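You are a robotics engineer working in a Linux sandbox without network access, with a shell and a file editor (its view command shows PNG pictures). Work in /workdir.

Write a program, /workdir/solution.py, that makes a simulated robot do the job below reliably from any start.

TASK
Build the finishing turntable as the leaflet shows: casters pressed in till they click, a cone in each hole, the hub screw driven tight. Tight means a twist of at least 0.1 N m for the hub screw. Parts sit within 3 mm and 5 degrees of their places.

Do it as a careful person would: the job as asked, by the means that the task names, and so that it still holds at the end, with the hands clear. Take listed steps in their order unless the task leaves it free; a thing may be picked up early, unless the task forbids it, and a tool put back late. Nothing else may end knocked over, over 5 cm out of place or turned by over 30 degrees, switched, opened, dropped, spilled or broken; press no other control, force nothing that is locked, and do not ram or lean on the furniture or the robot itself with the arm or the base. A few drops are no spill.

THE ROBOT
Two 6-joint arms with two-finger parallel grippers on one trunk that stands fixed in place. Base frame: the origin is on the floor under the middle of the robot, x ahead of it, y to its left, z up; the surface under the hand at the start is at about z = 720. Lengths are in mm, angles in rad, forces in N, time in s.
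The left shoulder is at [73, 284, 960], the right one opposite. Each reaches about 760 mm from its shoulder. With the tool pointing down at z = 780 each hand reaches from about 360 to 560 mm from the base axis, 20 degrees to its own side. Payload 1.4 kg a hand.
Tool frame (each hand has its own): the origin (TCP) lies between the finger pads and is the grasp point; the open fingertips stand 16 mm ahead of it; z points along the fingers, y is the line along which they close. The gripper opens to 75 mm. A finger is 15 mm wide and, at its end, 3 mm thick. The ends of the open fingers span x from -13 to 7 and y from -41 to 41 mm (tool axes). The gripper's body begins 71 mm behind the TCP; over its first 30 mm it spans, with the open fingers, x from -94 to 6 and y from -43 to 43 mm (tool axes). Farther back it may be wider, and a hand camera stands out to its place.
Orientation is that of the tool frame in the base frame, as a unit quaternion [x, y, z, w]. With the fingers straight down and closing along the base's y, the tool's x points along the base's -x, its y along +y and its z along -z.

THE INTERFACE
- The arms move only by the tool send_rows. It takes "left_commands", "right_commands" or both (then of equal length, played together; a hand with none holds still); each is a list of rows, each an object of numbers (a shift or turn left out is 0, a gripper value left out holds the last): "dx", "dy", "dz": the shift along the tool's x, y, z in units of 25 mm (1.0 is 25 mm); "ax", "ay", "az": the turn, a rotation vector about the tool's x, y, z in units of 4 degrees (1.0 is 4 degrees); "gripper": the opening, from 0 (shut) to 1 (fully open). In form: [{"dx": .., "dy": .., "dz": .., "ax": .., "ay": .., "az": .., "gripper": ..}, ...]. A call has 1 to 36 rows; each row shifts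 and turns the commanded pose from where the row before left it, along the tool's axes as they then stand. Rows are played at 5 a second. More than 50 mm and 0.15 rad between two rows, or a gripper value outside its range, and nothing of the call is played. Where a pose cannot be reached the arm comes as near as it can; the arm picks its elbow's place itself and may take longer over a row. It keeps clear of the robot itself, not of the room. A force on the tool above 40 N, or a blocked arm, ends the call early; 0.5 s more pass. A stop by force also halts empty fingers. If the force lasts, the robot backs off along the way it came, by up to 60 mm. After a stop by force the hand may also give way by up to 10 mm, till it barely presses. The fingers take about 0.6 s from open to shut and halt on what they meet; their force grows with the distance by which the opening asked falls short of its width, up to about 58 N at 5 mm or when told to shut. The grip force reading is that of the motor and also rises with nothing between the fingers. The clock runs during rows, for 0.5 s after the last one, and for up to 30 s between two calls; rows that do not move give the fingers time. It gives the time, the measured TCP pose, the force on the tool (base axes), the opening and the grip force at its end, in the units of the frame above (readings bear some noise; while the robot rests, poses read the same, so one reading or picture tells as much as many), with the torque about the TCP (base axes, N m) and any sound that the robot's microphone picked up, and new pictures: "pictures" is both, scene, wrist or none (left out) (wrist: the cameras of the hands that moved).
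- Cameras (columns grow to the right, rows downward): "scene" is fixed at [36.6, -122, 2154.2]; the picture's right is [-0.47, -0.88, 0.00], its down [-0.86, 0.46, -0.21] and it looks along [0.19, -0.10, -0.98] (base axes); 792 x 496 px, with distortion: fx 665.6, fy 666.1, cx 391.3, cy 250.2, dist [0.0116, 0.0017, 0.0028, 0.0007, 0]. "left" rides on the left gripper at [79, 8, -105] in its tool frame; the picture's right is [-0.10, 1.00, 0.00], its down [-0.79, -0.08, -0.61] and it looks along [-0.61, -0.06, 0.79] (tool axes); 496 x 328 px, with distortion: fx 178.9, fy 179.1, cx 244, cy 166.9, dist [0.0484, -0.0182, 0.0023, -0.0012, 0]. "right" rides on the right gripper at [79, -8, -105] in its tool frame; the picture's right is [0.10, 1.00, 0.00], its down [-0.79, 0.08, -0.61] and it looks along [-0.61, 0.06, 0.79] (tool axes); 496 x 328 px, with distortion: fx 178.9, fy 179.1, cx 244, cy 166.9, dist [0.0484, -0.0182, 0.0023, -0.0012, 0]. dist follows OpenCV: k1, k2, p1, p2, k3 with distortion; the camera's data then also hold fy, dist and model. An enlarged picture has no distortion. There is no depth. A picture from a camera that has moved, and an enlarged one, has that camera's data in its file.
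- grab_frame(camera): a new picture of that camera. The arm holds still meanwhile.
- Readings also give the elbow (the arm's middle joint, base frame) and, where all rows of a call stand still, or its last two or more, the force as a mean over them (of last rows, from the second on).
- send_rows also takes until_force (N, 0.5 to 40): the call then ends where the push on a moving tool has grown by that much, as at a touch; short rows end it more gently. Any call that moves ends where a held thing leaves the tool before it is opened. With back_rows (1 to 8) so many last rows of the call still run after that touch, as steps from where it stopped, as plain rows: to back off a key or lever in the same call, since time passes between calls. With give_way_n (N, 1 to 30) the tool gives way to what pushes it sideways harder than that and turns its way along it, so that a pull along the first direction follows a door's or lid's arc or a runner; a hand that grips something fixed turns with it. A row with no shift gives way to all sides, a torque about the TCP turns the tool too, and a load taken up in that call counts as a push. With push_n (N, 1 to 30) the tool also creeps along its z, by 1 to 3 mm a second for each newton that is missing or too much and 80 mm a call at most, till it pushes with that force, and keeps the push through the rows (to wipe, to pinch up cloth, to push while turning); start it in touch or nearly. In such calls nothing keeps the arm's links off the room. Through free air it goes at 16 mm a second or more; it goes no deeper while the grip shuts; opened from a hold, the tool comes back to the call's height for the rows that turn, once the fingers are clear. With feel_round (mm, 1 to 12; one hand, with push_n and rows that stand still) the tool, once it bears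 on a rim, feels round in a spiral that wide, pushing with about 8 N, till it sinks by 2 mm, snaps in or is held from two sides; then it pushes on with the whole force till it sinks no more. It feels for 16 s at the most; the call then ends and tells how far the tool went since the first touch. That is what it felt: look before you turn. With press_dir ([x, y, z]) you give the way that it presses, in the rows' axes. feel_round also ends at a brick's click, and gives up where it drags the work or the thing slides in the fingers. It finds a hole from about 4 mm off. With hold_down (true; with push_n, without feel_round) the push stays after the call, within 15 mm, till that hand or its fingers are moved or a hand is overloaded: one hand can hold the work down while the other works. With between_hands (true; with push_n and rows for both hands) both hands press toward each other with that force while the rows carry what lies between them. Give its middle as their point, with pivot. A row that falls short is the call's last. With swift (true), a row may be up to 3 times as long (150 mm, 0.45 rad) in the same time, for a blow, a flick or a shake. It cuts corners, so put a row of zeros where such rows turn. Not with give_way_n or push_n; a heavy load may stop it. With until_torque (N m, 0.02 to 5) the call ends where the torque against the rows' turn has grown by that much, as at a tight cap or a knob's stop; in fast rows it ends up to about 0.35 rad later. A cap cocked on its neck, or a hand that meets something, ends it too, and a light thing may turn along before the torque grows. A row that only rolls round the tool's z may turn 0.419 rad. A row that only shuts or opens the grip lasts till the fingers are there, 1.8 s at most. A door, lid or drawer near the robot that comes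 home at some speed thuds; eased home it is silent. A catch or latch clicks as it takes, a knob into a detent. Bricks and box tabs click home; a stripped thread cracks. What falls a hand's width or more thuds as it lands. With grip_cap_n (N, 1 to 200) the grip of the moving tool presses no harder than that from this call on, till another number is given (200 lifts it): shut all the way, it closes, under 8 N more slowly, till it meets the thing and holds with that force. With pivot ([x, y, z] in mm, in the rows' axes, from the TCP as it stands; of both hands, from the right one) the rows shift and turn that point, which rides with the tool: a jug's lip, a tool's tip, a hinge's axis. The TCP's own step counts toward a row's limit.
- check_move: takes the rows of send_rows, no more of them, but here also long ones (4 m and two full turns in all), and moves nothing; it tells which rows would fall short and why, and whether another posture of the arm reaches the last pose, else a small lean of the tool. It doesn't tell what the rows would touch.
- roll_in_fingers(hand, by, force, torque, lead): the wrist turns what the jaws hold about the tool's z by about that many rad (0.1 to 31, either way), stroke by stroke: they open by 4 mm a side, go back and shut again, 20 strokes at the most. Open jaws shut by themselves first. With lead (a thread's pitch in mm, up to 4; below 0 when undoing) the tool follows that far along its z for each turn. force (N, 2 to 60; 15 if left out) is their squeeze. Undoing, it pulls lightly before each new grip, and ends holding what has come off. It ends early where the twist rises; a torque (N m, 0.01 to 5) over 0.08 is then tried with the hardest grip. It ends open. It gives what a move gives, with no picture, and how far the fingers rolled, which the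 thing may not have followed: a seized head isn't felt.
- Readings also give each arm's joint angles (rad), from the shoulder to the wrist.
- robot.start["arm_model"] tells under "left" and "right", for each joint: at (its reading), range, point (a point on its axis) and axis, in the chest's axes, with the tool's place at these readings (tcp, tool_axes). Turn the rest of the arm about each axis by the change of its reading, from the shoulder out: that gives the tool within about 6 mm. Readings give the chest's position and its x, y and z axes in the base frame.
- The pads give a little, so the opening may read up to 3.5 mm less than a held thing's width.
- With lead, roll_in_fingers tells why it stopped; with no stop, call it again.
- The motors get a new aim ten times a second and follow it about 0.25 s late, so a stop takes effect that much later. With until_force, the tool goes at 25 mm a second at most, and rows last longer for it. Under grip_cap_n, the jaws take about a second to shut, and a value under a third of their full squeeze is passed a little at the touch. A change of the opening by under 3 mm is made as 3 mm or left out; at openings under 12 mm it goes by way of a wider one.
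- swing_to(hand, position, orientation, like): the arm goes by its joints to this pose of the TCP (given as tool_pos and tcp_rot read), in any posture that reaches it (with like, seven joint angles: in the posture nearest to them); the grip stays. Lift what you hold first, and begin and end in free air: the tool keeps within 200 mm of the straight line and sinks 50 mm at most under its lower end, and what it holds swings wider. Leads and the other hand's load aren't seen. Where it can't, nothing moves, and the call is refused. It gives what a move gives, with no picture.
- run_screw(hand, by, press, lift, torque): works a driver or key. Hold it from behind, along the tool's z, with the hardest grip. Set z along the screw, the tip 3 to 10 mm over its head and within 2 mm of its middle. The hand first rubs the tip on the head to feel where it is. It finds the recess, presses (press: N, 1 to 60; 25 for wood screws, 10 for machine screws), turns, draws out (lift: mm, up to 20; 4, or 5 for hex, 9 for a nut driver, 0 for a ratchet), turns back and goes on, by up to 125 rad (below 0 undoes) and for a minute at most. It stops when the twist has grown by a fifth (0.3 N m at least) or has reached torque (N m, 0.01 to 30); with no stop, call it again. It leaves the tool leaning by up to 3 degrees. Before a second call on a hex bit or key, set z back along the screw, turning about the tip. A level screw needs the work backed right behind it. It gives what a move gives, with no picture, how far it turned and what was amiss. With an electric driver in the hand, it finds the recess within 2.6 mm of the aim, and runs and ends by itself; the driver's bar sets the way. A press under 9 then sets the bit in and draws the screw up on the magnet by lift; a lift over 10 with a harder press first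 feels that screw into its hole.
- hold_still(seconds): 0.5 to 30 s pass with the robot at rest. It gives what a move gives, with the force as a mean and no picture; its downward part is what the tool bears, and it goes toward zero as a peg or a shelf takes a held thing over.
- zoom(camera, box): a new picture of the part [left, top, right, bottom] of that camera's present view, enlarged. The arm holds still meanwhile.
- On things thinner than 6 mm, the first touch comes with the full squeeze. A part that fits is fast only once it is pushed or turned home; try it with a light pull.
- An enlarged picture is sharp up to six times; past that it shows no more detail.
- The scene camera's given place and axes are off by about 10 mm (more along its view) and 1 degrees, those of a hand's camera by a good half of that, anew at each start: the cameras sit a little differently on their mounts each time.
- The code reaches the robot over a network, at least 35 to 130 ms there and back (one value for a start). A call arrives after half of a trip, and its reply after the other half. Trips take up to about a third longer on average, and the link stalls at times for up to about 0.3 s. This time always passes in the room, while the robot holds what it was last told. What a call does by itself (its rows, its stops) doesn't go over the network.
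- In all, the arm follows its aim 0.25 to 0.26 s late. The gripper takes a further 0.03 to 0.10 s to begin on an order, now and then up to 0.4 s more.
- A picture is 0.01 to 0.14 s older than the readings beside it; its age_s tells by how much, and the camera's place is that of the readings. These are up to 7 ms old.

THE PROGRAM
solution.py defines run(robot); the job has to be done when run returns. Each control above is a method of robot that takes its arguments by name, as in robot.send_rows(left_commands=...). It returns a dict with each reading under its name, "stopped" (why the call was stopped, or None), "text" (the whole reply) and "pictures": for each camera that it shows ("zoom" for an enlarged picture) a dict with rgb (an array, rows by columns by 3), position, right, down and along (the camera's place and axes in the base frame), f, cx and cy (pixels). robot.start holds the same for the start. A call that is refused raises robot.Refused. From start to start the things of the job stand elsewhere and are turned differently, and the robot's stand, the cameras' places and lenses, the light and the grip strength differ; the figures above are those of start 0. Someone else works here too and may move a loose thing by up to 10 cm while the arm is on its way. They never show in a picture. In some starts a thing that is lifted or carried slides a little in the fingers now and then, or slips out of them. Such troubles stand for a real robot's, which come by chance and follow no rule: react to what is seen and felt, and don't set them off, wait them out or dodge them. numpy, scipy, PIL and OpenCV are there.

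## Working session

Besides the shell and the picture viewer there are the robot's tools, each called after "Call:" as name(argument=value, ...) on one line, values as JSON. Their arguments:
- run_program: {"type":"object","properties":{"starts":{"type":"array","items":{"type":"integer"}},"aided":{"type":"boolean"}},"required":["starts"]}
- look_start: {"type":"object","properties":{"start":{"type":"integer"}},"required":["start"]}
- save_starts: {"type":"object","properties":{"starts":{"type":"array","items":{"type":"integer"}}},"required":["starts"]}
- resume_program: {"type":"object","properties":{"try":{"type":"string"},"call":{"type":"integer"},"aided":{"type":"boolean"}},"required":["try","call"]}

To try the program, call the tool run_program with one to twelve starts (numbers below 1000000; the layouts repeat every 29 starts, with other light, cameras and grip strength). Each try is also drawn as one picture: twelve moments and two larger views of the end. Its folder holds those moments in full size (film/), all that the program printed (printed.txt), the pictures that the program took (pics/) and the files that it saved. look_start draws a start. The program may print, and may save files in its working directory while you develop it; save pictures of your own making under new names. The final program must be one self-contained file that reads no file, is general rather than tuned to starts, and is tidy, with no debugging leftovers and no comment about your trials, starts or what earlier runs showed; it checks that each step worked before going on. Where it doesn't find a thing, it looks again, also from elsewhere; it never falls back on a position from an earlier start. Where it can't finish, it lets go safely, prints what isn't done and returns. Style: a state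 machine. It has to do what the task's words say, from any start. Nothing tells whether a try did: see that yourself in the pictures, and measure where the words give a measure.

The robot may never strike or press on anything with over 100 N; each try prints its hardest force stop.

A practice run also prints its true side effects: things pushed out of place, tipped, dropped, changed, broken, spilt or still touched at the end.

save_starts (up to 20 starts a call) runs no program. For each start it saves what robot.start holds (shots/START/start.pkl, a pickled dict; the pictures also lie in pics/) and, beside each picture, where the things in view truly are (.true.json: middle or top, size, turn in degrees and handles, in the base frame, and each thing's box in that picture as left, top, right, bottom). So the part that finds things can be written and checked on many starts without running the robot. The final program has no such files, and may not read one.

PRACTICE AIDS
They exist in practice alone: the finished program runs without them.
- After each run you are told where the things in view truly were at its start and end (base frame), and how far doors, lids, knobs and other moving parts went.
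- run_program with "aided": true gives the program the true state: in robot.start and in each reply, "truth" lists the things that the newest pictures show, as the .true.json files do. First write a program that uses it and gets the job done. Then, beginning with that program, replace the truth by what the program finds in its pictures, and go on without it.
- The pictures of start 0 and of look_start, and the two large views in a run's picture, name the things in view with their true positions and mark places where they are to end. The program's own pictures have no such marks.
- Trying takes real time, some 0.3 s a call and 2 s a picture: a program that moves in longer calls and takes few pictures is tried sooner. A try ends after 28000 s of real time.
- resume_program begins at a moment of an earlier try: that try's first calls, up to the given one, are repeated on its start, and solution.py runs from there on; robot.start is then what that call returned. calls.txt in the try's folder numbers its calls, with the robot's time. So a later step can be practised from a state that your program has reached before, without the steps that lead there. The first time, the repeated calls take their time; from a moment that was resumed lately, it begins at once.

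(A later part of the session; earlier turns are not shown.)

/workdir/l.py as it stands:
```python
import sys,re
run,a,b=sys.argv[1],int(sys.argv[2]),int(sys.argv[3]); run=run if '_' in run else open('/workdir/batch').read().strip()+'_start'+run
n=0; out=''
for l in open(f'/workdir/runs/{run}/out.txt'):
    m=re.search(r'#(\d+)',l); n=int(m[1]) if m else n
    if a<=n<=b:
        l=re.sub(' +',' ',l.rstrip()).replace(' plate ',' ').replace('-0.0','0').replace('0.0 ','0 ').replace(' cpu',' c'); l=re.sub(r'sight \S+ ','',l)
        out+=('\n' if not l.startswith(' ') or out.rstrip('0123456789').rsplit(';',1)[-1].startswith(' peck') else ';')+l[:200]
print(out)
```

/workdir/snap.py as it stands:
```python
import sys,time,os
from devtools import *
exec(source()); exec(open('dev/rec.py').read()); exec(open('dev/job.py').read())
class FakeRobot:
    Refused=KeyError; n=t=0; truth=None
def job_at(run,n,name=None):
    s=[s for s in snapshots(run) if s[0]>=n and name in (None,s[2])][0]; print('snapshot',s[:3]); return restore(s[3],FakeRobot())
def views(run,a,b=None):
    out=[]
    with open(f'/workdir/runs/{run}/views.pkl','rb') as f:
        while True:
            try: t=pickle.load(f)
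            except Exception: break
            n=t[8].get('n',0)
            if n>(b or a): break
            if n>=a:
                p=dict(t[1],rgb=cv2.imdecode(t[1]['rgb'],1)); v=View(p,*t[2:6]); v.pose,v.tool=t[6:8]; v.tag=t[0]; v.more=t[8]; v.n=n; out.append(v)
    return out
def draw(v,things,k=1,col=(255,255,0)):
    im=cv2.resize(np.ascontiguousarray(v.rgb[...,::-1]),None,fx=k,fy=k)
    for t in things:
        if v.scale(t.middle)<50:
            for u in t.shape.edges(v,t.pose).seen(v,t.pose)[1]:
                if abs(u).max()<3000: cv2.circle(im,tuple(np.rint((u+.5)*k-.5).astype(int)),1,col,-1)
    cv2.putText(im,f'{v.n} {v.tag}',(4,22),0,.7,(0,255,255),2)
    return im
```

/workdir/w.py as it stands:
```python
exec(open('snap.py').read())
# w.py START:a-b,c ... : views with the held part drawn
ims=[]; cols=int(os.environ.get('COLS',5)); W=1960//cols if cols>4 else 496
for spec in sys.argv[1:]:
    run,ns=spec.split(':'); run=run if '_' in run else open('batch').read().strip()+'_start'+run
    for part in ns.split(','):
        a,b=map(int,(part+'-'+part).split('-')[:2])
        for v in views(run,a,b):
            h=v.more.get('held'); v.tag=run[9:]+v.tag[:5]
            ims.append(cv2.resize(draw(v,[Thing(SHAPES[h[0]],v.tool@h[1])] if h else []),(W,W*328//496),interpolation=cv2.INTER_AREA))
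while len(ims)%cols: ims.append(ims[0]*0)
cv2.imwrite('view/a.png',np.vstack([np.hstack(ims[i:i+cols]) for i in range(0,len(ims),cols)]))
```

```bash
cd /workdir; cat src/l_cell.py src/m_plan.py
```

```text
# ---------------------------------------------------------------- the robot at its table

class Cell:
    """Both arms and all that they know of the table."""

    STATIONS = ((300, 380, -3), (420, 300, 8), (500, 380, 20), (500, 130, 20), (390, 80, 13), (300, 150, -2))
    STATION_HEIGHT, TILES = 1005, ((28, 0, 244, 143), (244, 0, 460, 143))
    HOLED = (BASE, PLATTER, CASTER_TRAY, CONE_TRAY)
    MOUNTED, REACH = TABLE + 35, 780

    def __init__(self, robot):
        start = robot.start
        self.scene = Scene()
        self.calibration = Calibration({hand: inverse(read_pose(start, hand)) @ picture_pose(start["pictures"][hand])
                                        for hand in SIDES})
        self.arms = {hand: Hand(robot, hand, self.calibration, self.scene) for hand in SIDES}
        self.survey = []

    def other(self, arm):
        return self.arms["left" if arm.hand == "right" else "right"]

    def make_way(self, arm):
        """Park the other arm unless it holds something, and tell the scene where to reckon with the arms."""
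        other = self.other(arm)
        if not other.held:
            arm.note_place(arm.q)
            other.park()
        arm.note_place(arm.parked)
        other.note_place(other.q if other.held else other.parked)

    def view_of(self, arm, target, distance, radius, opening=None, **wishes):
        """A picture of a point from a well-chosen place, or None if the arm has none."""
        self.make_way(arm)
        for q in islice(arm.viewpoints(target, distance, **wishes), 4):
            try:
                arm.travel(q, opening)
            except NoWay:
                continue
            return arm.look(target, radius)
        return None

    def sight(self, target, distance, radius, **wishes):
        """A picture of a point by the nearest empty hand that gets one."""
        arms = sorted((arm for arm in self.arms.values() if not arm.held), key=lambda arm: length(target - shoulder(arm.side)))
        for arm, eased_wishes in [(arm, more) for more in ({}, {"margin": 12}) for arm in arms]:
            view = self.view_of(arm, target, distance, radius, **{**wishes, **eased_wishes})
            if view:
                return view
        raise NoWay(f"no camera gets a sight of {target.round()}")

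    # ------------------------------------------------------------ the first look round

    def sweep(self, height):
        """Pictures of the whole table from high above it."""
        views = []
        for arm in self.arms.values():
            self.make_way(arm)
            for x, y, pitch in self.STATIONS:
                pose = hand_pose([x, y * arm.side, self.STATION_HEIGHT + height], 0, pitch)
                arm.follow(arm.between(arm.q, joints_for(arm.side, pose)), arm.FULL_OPENING)
                views += [arm.picture(tile) for tile in self.TILES]
            arm.follow(arm.between(arm.q, arm.parked))
        return views

    def calibrate(self, views):
        """Learn the arms' errors from the plates that these views show, and place those plates in the scene."""
        calibration = self.calibration
        self.survey += views
        for view in views:
            calibration.locate(view)
            holes = find_holes(view, TABLE + 18)
            for plate in self.HOLED:
                fit = find_plate(plate, view, holes, TABLE)
                if fit:
                    calibration.add(view, plate, fit)
        calibration.solve()
        for view in self.survey:
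            calibration.locate(view)
        for plate, spot in calibration.latest.items():
            self.scene.set_fixture(plate, calibration.spots[spot])

    def place_fixtures(self):
        """Find the trays and the driver in the survey, and map what else stands about."""
        scene = self.scene
        for tray in (CASTER_TRAY, CONE_TRAY, HUB_TRAY):
            if tray not in self.calibration.latest:
                scene.fixtures.pop(tray, None)
                fit = find_outline(tray, self.survey, scene.covered(scene.fixtures.values(), 4))
                if fit.support > 0.3:
                    scene.set_fixture(tray, fit.pose)
        for shape, pose in zip((BLOCK, DRIVER), find_driver(self.survey) or ()):
            scene.set_fixture(shape, pose)
        scene.map_clutter(self.survey)

    def study_base(self):
        """Look at the base with both hands from several sides, which ties the arms to each other."""
        for arm in self.arms.values():
            views = []
            for slant, opening in ((30, 42), (30, 20), (45, 68), (10, 75)):
                target = self.scene.fixtures[BASE].middle
                view = self.view_of(arm, target, 320, 125, opening, slant=slant, unlike=views, margin=60)
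                views += [view] if view else []
            self.calibration.find_fingers(arm.hand, views)
            self.calibrate(views)

    # ------------------------------------------------------------ keeping up with things

    def level_of(self, plate):
        return self.MOUNTED if self.scene.fixtures[plate].pose[2, 3] > (TABLE + self.MOUNTED) / 2 else TABLE

    def place_plate(self, plate, pose):
        """Note a plate's pose; the base stays under a mounted platter."""
        self.scene.set_fixture(plate, pose)
        if self.level_of(plate) == self.MOUNTED:
            self.scene.set_fixture(BASE, placed(self.scene.fixtures[BASE].pose, [*place(pose)[:2], TABLE]))

    def fit_plate(self, plate, view, span, spin=6, pose=None):
        """A plate's fit in a view, up to a span (mm) from a pose or from where it was. The base may have spun that
        far (degrees), and the platter by any angle."""
        pose = self.scene.fixtures[plate].pose if pose is None else pose
        seats = [seat for seat in self.scene.fitted if seat.plate is plate]
        view = view.without([hull for arm in self.arms.values() if arm.held and arm.hand != view.hand
                             for hull in arm.held.shape.hulls(arm.pose @ arm.held.pose) + FINGERS.hulls(arm.pose, arm.opening)])

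        def fitted(shape, start, view):
            level = leaning([*place(start)[:2], self.level_of(plate)], np.degrees(np.arctan2(start[1, 0], start[0, 0])), 0)
            return fit_pose(shape, start, [view], spread_matrix((0.5, 0.5, 3), (3, 3, 2)), (2.5, 1.5, 1.0, 0.6), level)

        if plate is PLATTER:
            bare = view.without_yellow()
            filled = [any(np.allclose(seat.foot[:2], hole) for seat in seats) for hole in PLATTER.holes]
            start = turn_platter(view, fitted(PLATTER_RIM, next(likely_poses(PLATTER_RIM, bare, pose, span, 0)), bare).pose, filled)
        else:
            start = next(likely_poses(Laden(plate, seats), view, pose, span, spin))
        return fitted(Laden(plate, seats), start, view)

    def track(self, plate, view, span=5.0, spin=6):
        """Follow a plate in a view; tells whether it was there. Its edges show less well from low down."""
        fit = self.fit_plate(plate, view, span, spin)
        there = fit.support > np.interp(unit(view.eye - place(fit.pose))[2], (0.4, 0.65), (0.36, 0.5))
        if there:
            self.place_plate(plate, fit.pose)
        return there

    def relate_platter(self, arm, height):
        """Place the base by how the other hand sees it lie to the held platter, which rests that high above it."""
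        own = arm.pose @ arm.held.pose
        view = self.other(arm).look(place(own) - [0, 0, 20], 130)
        base = self.fit_plate(BASE, view, 6)
        view = view.without(FINGERS.hulls(arm.pose, arm.opening) + PLATTER.hulls(own)[1:])
        seen = fit_pose(PLATTER, placed(own, [*place(own)[:2], base.pose[2, 3] + height]), [view],
                        spread_matrix((0.5, 0.5, 3), (5, 5, 0.2)), (7.0, 4.0, 2.5, 1.5, 1.0))
        if min(base.support, seen.support) > 0.35:
            self.place_plate(BASE, shift(*place(own) - place(seen.pose)) @ base.pose)

    def relate_bit(self, arm, mouth):
        """Correct the held driver's pose by how the other hand sees its bit stand beside the mouth of the block's hole."""
        block, own = self.scene.fixtures[BLOCK], arm.pose @ arm.held.pose
        try:
            view = self.sight(place(mouth) + [0, 0, 15], 220, 95, slant=50, skip=[block])
        except NoWay:
            return
        top, pose = placed(mouth, [*place(mouth)[:2], TABLE + BLOCK.thickness]), placed(block.pose, [*place(mouth)[:2], TABLE])
        pin(view, BLOCK, pose, [], 24)
        if pin(view, Hole(BLOCK.hole_radius), top, [(BLOCK, pose)], 4) > 0.3:
            tip, support = find_bit([view], placed(own, [*place(own)[:2], top[2, 3]]), 16)
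            change = (view.at_height(view.project(place(tip)), top[2, 3]) - place(own)) * [1, 1, 0]
            if support > 0.35 and length(change) < 25:
                arm.held.pose = inverse(arm.pose) @ shift(*change) @ own

    def search_plate(self, plate, view):
        """A plate's best fit in a view, however far it has been moved."""
        shape, spin = (PLATTER_RIM, 0) if plate is PLATTER else (plate, 36)
        starts = islice(likely_poses(shape, view, self.scene.fixtures[plate].pose, 130, spin, 22), 5)
        return max((self.fit_plate(plate, view, 6, 6, start) for start in starts), key=lambda fit: fit.support * min(fit.in_sight, 0.6))

    def refind(self, plate):
        """Look for a plate that is no longer where it was."""
        views = []
        for _ in range(3):
            views.append(self.sight(self.scene.fixtures[plate].middle, 330, 230, slant=15, unlike=views, apart=25, margin=50))
            fit = self.search_plate(plate, views[-1])
            if fit.support > 0.5 and fit.in_sight > 0.4:
                return self.place_plate(plate, fit.pose)
        raise Trouble(f"the {plate.name} isn't to be seen near its last place")

    def refind_driver(self):
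        views = []
        for _ in range(2):
            views.append(self.sight(self.scene.fixtures[BLOCK].middle, 380, 230, slant=40, unlike=views, margin=70,
                                    skip=[self.scene.fixtures[BLOCK], self.scene.fixtures[DRIVER]]))
        for shape, pose in zip((BLOCK, DRIVER), find_driver(views) or ()):
            self.scene.set_fixture(shape, pose)

    def notice(self, views, wanted, near, radius, least=0.36):
        """Find the loose parts that views show round a point, in place of those known there."""
        scene = self.scene
        found = find_parts(scene, [Evidence(view, scene) for view in views], wanted, near, radius, least)
        found = [part for part in found if min(length(part.middle - shoulder(side)) for side in SIDES.values()) < self.REACH]
        scene.loose = [part for part in scene.loose if length((part.middle - near)[:2]) > 0.7 * radius
                       and all(new.distance(part.middle[None])[0] > 5 for new in found)]
        scene.loose += [Thing(part.shape, part.pose, part.agreement) for part in found]

    def follow_part(self, arm, part):
        """Fit a part anew in a picture by the hand that is about to take it."""
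        if part.shape is PLATTER:
            there = self.track(PLATTER, arm.look(part.middle, 110), 8)
        else:
            pose = relocate(self.scene, part, arm.look(part.middle, 0.65 * part.shape.extent + 14))
            there = pose is not None
            part.pose = pose if there else part.pose
        if not there:
            raise Trouble(f"the {part.shape.name} isn't under the hand")

    def look_into(self, seats):
        """For some seats of one plate: the part, if any, that pictures from two sides show at each, as a pose in the seat's axes."""
        plate, single, wide, sights = seats[0].plate, len(seats) == 1, [], []
        for _ in range(2):
            middle = np.mean([seat.middle for seat in seats], 0)
            wide.append(self.sight(middle, 190 if single else 270, 120, slant=32, unlike=wide, apart=50, skip=seats))
            if not self.track(plate, wide[-1], 8, 12):
                self.refind(plate)
                raise Trouble(f"the {plate.name} had moved")
            view = self.arms[wide[-1].hand].look(seats[0].middle, 36) if single else wide[-1]
            sights.append([view.from_frame(seat.pose) for seat in seats])
        return [seat.find(views) for seat, views in zip(seats, zip(*sights))]
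# ---------------------------------------------------------------- planning

EASY, WORTH_A_DETOUR, SETTING_DOWN, DEAD_END = 7.0, 16.0, 6.0, 200.0
Push = namedtuple("Push", "cost arm pose")


def cheapest(options):
    return min(options, key=lambda option: option.cost, default=None)


def plan_move(cell, part, takings, seats, impatience):
    """The best next move for a part, given some arms' ways to take it: into one of the seats, the far
    ones first, or onto the table as a step toward them, which costs so much more. None if there is no such move."""
    takings = {arm: ways for arm, ways in takings.items() if len(ways.costs)}
    if not takings:
        return None
    origin = shoulder(min(takings, key=lambda arm: takings[arm].costs.min()).side)
    least, moves = min(ways.costs.min() for ways in takings.values()), []
    for rank, seat in enumerate(sorted(seats, key=lambda seat: -length(seat.middle - origin))):
        for arm, ways in takings.items():
            moves += arm.transfers(part, ways, ways_round(seat.pose), 0.5 * rank, seat)
        if moves and cheapest(moves).cost < least + EASY:
            break
    if not moves or cheapest(moves).cost > least + WORTH_A_DETOUR + impatience:
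        moves += detours(cell, part, takings, seats, impatience)
    return cheapest(moves)


def detours(cell, part, takings, seats, impatience=0.0):
    """Each arm's best way to set a part down on the table, with a view to the moves that must follow."""
    shape = part.shape
    spots = cell.scene.free_spots(part, (part.middle + seats[0].middle) / 2, 6)
    if not len(spots):
        return []
    spot, heading, tilt = grid(range(len(spots)), range(0, 360, 30), shape.stages).T
    rests = leaning(np.c_[spots[spot], np.zeros(len(spot))], heading, tilt) @ shift(z=-shape.middle[0, 2])
    rests[:, 2, 3] += TABLE - shape.hulls(rests)[0][..., 2].min(1)
    rests, goals = spun(rests, [0, 180]), np.concatenate([ways_round(seat.pose)[::2] for seat in seats[::2]])
    tables = []
    for arm in cell.arms.values():
        grasps, pad_cost = arm.grasps(shape, 2, 10)
        there = arm.ease_table(rests, grasps, shape.width + 14, [part])[1].reshape(len(grasps), -1, 2).min(2)
        tables.append((there, pad_cost, arm.ease_table(goals, grasps, shape.width + arm.RELEASE, [part], seated=True)[1].min(1)))
    there, pad_cost, home = (np.concatenate(column) for column in zip(*tables))
    stop = SETTING_DOWN + 3.0 * (tilt == 0) * (shape in (CONE, CASTER))
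    further = np.full(len(tilt), DEAD_END)
    for _ in range(3):
        onward = np.minimum(home, (there + further).min(1))
        further = np.minimum(stop + (there + (pad_cost + onward)[:, None]).min(0), DEAD_END)
    return [move for arm, ways in takings.items() for move in arm.transfers(part, ways.thinned(), rests, np.repeat(further, 2) + impatience)]


def plan_shedding(cell, arm):
    """A way to bring the held part down to the table anyhow, as near to one of its rests as the hand allows."""
    part = Thing(arm.held.shape, arm.pose @ arm.held.pose)
    spots = np.r_[cell.scene.free_spots(part, part.middle, 8), [part.middle[:2]]]
    spot, yaw, pitch = grid(range(len(spots)), range(0, 360, 30), range(-40, 56, 4)).T
    T = hand_pose(np.c_[spots[spot], np.zeros(len(spot))], yaw, pitch)
    fingers, opening = FINGERS.spheres(arm.opening), part.shape.width + arm.RELEASE
    T[:, 2, 3] = TABLE + 1 - np.minimum(arm.held.shape.hulls(T @ arm.held.pose)[0][..., 2].min(1),
                                        (carry(T, fingers[:, :3])[..., 2] - fingers[:, 3]).min(1))
    costs = arm.ease(T, opening) + abs(tilt_of(T @ arm.held.pose)[:, None] - part.shape.stages).min(1)
    return Transfer(arm, costs.min(), arm.holding()[0], T[costs.argmin()], None)


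def plan_push(arm, point):
    """The best pose for pressing down on a point with the shut fingertips."""
    yaw, pitch = grid(np.arange(0, 360, 15), np.arange(-10, 31, 5)).T
    T = hand_pose(point, yaw, pitch) @ shift(*-arm.FINGERTIPS)
    cost = arm.ease(raised(T, 6), 0) + (pitch / 8) ** 2 + 0.5 * length(joints_for(arm.side, T) - arm.q)
    return Push(cost.min(), arm, T[cost.argmin()])


def driver_cost(arm, T, opening, strain=0.0):
    """The cost of tool poses for working with the driver, which may be pressed down with a force (N)."""
    q, fine = arm.reaches(T, 0.02)
    cost = np.full(len(T), np.inf)
    if fine.any():
        q = q[fine]
        pressed = q + arm.jacobian(q, [0, 0, 0])[..., 5] * -1e-3 * strain / arm.STIFFNESS
        gaps = np.minimum(arm.clearance(q, opening), arm.clearance(pressed, opening))
        cost[fine] = arm.awkwardness(q) + np.where(gaps > 2, 0.04 * np.maximum(15 - gaps, 0) ** 2, np.inf)
    return cost


def plan_driving(arm, takings, top):
    """The best way to stand the driver on the screw's top, given some ways to take it."""
    T = spun(placed(np.eye(4), top), np.arange(0, 360, 10)) @ inverse(takings.grasps)[:, None]
    flat = T.reshape(-1, 4, 4)
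    costs = driver_cost(arm, flat, DRIVER.width, 20.0) + np.where(arm.reaches(raised(flat, 30), 0.0)[1], 0, np.inf)
    costs = costs.reshape(T.shape[:2]) + takings.costs[:, None]
    if not np.isfinite(costs).any():
        return []
    row, column = np.unravel_index(costs.argmin(), costs.shape)
    return [Transfer(arm, costs[row, column], takings[row], T[row, column], None)]


def driver_takings(arm, driver):
    """Ways to take the driver by its body from the side and to draw it out of its block."""
    height, pitch, heading = grid(DRIVER.grips, range(40, 76, 5), range(0, 360, 90)).T
    grasps = inverse(shift(z=height) @ hand_pose(np.zeros(3), heading, pitch) @ shift(z=-2))
    T = driver.pose @ inverse(grasps)
    costs = driver_cost(arm, T, 60) + ((pitch - 55) / 15) ** 2 + 3 * (heading % 180 > 0)
    for other in (raised(T, DRIVER.DRAW), T @ shift(z=-DRIVER.APPROACH)):
        q, fine = arm.reaches(other, 0.0)
        costs += np.where(fine, 0.5 * arm.awkwardness(q), np.inf)
    return Takings(costs, grasps, T, np.full(len(T), arm.FULL_OPENING))[np.isfinite(costs)]
```

```bash
cd /workdir; python s.py '033_start5' | tail -12 | cut -c1-260; python l.py 5 700 1041 | cut -c1-170 | head -120
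```

```text
#839 1464s cone3: S S S S
  ok S ES S S
#874 1511s cone3: S S
  ok S S S S S
#914 1572s cone3: S S
  ok S S
#933 1596s cone3: S S S S
  ok S
#946 1614s cone3: S S
  ok S S S S S S S S S S S S S S
#1041 1747s cone3: S GIVE_UP FINISH !1 cone(s) not fitted; 1 washer(s) not fitted!
END t 1755 calls 1042 cpu 374 mem 281

#700 1217s c217 CARRY cone 3; held 0.82 (-2.4 0.2 11.6) lean -14.0 0.1 h 14.6 w 26.7; plan 0s right cost 1.9 seat(425 76 759) t0 slant 14/14 open 26.7; HEARD thud #702
CARRY: the right arm was stopped: stopped in row 10 (right hand): the held thing left the tool; the commanded pose is now the measured one
#702 1221s c218 RECOVER cone 3
the cone has slipped out of the right hand
#705 1224s c218 CHOOSE cone 3
#705 1224s c218 REVIEW cone 3; platter 0.73 (0.2 1.1 0.6 0.6) #708; platter 0.72 (0 -0.1 -0.8 -0.8) #710; seat True 1.8 mm 2.0 deg 0.62 (0.9 1.0) (507 166 782) T(509 163 
#710 1238s c219 CHOOSE cone 3
#710 1238s c219 SEARCH cone 3; found 0s cone(443 -317 732)t115 a1.27 T(444 -318 730)t115
#717 1249s c220 CHOOSE cone 3
#717 1249s c220 EXAMINE cone 3; found 0s cone(445 -317 732)t115 a1.20 T(444 -318 730)t115
#721 1261s c221 PLAN cone 3; plan 2s right cost 28.5 TABLE(366 202 740) t115 slant 30/30 open 42.0
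#721 1261s c223 TAKE cone 3; reloc (-0.2 -0.1 -0.6); reloc (0.3 0.9 -0.5); steer 2 (-0.9 1.0 -4.2) -> (-0.3 1.0 -0.3) J3 1.72; grip 26.4
#731 1285s c224 CARRY cone 3; held 0.91 (-1.4 0.2 10.0) lean -144.9 0.1 h 14.2 w 26.4; plan 2s right cost 28.1 TABLE(366 202 740) t115 slant 30/30 open 26.4
#735 1299s c226 SET_DOWN cone 3
#740 1308s c226 CHOOSE cone 3
#740 1308s c226 EXAMINE cone 3; found 1s
#746 1327s c228 SEARCH cone 3; found 2s washer(278 193 725)t0 a1.26 T(280 190 724)t0; screw(396 167 748)t133 a0.63
#752 1332s c231 CHOOSE cone 3
#752 1332s c231 SEARCH cone 3; found 3s
#758 1338s c235 CHOOSE cone 3
#758 1338s c235 SEARCH cone 3; found 4s washer(281 190 723)t0 a1.02 T(280 190 724)t0; cone(367 211 741)t38 a0.42 T(377 217 730)t115
#764 1346s c240 CHOOSE cone 3
#764 1346s c240 EXAMINE cone 3; found 2s
#768 1358s c242 CHOOSE cone 3
#768 1358s c242 SEARCH cone 3; found 2s
#774 1364s c245 CHOOSE cone 3
#774 1364s c245 SEARCH cone 3; found 3s
#780 1371s c248 CHOOSE cone 3
#780 1371s c248 SEARCH cone 3
#781 1379s c249 SEARCH cone 3; found 3s washer(278 192 725)t0 a1.26 T(280 190 724)t0; screw(330 36 724)t81 a0.97
#787 1384s c253 CHOOSE cone 3
#787 1384s c253 SEARCH cone 3; found 8s cone(560 122 782)t1 a0.80 T(561 116 782)t0; screw(746 117 724)t81 a0.80
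#793 1392s c262 CHOOSE cone 3
#793 1392s c262 SEARCH cone 3; found 7s
#799 1404s c270 CHOOSE cone 3
#799 1404s c270 SEARCH cone 3; found 4s screw(675 131 725)t81 a0.48
#806 1418s c275 CHOOSE cone 3
#806 1418s c275 SEARCH cone 3; found 0s
#814 1435s c276 CHOOSE cone 3
#814 1435s c276 SEARCH cone 3; found 1s
#820 1440s c277 CHOOSE cone 3
#820 1440s c277 SEARCH cone 3
#821 1448s c278 SEARCH cone 3; found 1s screw(464 -404 724)t81 a0.69
#827 1452s c280 CHOOSE cone 3
#827 1452s c280 SEARCH cone 3; found 1s
#833 1458s c282 CHOOSE cone 3
#833 1458s c282 SEARCH cone 3; found 1s
#839 1464s c283 CHOOSE cone 3
#839 1464s c283 SEARCH cone 3
#840 1471s c283 SEARCH cone 3
#840 1471s c284 SEARCH cone 3
#840 1471s c284 SEARCH cone 3; found 2s
#846 1477s c286 CHOOSE cone 3
#846 1477s c286 SEARCH cone 3; found 1s washer(278 192 723)t0 a1.09 T(280 190 724)t0; cone(365 213 740)t38 a0.62 T(377 217 730)t115
#852 1482s c288 CHOOSE cone 3
#852 1482s c288 EXAMINE cone 3; found 2s
#856 1492s c290 SEARCH cone 3; found 2s washer(277 192 725)t0 a1.13 T(280 190 724)t0; cone(369 214 743)t0 a0.39 T(377 217 730)t115; screw(395 165 747)t127 a0.63
#862 1499s c293 CHOOSE cone 3
#862 1499s c293 SEARCH cone 3; found 3s
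#868 1505s c296 CHOOSE cone 3
#868 1505s c296 SEARCH cone 3; found 2s
#874 1511s c299 CHOOSE cone 3
#874 1511s c299 SEARCH cone 3
#875 1519s c300 SEARCH cone 3; found 3s washer(278 192 725)t0 a1.25 T(280 190 724)t0; screw(330 35 724)t81 a0.93
#881 1524s c304 CHOOSE cone 3
#881 1524s c304 SEARCH cone 3; found 5s screw(744 115 724)t81 a0.77
#887 1532s c310 CHOOSE cone 3
#887 1532s c310 SEARCH cone 3; found 4s
#893 1541s c315 CHOOSE cone 3
#893 1541s c315 SEARCH cone 3; found 3s screw(676 132 724)t81 a0.56
#900 1552s c318 CHOOSE cone 3
#900 1552s c318 SEARCH cone 3; found 0s
#908 1568s c319 CHOOSE cone 3
#908 1568s c319 SEARCH cone 3; found 1s
#914 1572s c321 CHOOSE cone 3
#914 1572s c321 SEARCH cone 3
#915 1580s c321 SEARCH cone 3; found 1s screw(477 -406 724)t81 a0.49
#921 1585s c323 CHOOSE cone 3
#921 1585s c323 SEARCH cone 3; found 1s
#927 1590s c324 CHOOSE cone 3
#927 1590s c324 SEARCH cone 3; found 1s
#933 1596s c325 CHOOSE cone 3
#933 1596s c325 SEARCH cone 3
#934 1603s c326 SEARCH cone 3
#934 1603s c326 SEARCH cone 3
#934 1603s c326 SEARCH cone 3; found 2s cone(374 220 732)t115 a0.42 T(377 217 730)t115
#940 1607s c329 CHOOSE cone 3
#940 1607s c329 SEARCH cone 3; found 3s washer(280 192 725)t0 a1.07 T(280 190 724)t0; cone(368 215 741)t38 a0.73 T(377 217 730)t115; screw(197 315 724)t81 a0.82
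#946 1614s c333 CHOOSE cone 3
#946 1614s c333 SEARCH cone 3
#947 1621s c333 SEARCH cone 3; found 3s washer(279 191 725)t0 a1.16 T(280 190 724)t0; cone(376 218 732)t115 a1.06 T(377 217 730)t115; screw(332 34 724)t81 a1.03
#953 1626s c337 CHOOSE cone 3
#953 1626s c337 SEARCH cone 3; found 4s
#959 1634s c341 CHOOSE cone 3
#959 1634s c341 SEARCH cone 3; found 2s
#965 1643s c344 CHOOSE cone 3
#965 1643s c344 SEARCH cone 3; found 5s screw(673 180 725)t81 a0.76
#971 1651s c350 CHOOSE cone 3
#971 1651s c350 SEARCH cone 3; found 3s screw(735 103 724)t81 a0.70
#977 1660s c354 CHOOSE cone 3
#977 1660s c354 SEARCH cone 3; found 2s
#984 1674s c357 CHOOSE cone 3
#984 1674s c357 SEARCH cone 3; found 0s screw(330 37 724)t81 a1.58 ; washer(198 -136 737)t90 a0.60 T(280 190 724)t0
#990 1681s c358 CHOOSE cone 3
#990 1681s c358 SEARCH cone 3; found 6s
#997 1690s c365 CHOOSE cone 3
#997 1690s c365 SEARCH cone 3; found 1s screw(671 15 724)t81 a0.58
#1004 1707s c367 CHOOSE cone 3
#1004 1707s c367 SEARCH cone 3; found 0s
#1011 1719s c367 CHOOSE cone 3
#1011 1719s c367 SEARCH cone 3; found 1s washer(199 -250 737)t90 a0.84 T(280 190 724)t0
#1017 1723s c369 CHOOSE cone 3
#1017 1723s c369 SEARCH cone 3; found 0s
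#1023 1729s c371 CHOOSE cone 3
#1023 1729s c371 SEARCH cone 3; found 0s
#1029 1736s c372 CHOOSE cone 3
#1029 1736s c372 SEARCH cone 3; found 0s
#1035 1741s c373 CHOOSE cone 3
#1035 1741s c373 SEARCH cone 3; found 0s
```

```bash
cd /workdir; COLS=5 python w.py 5:740-746,757-758,764-768,852-856,952-953
```

```text
(no output)
```

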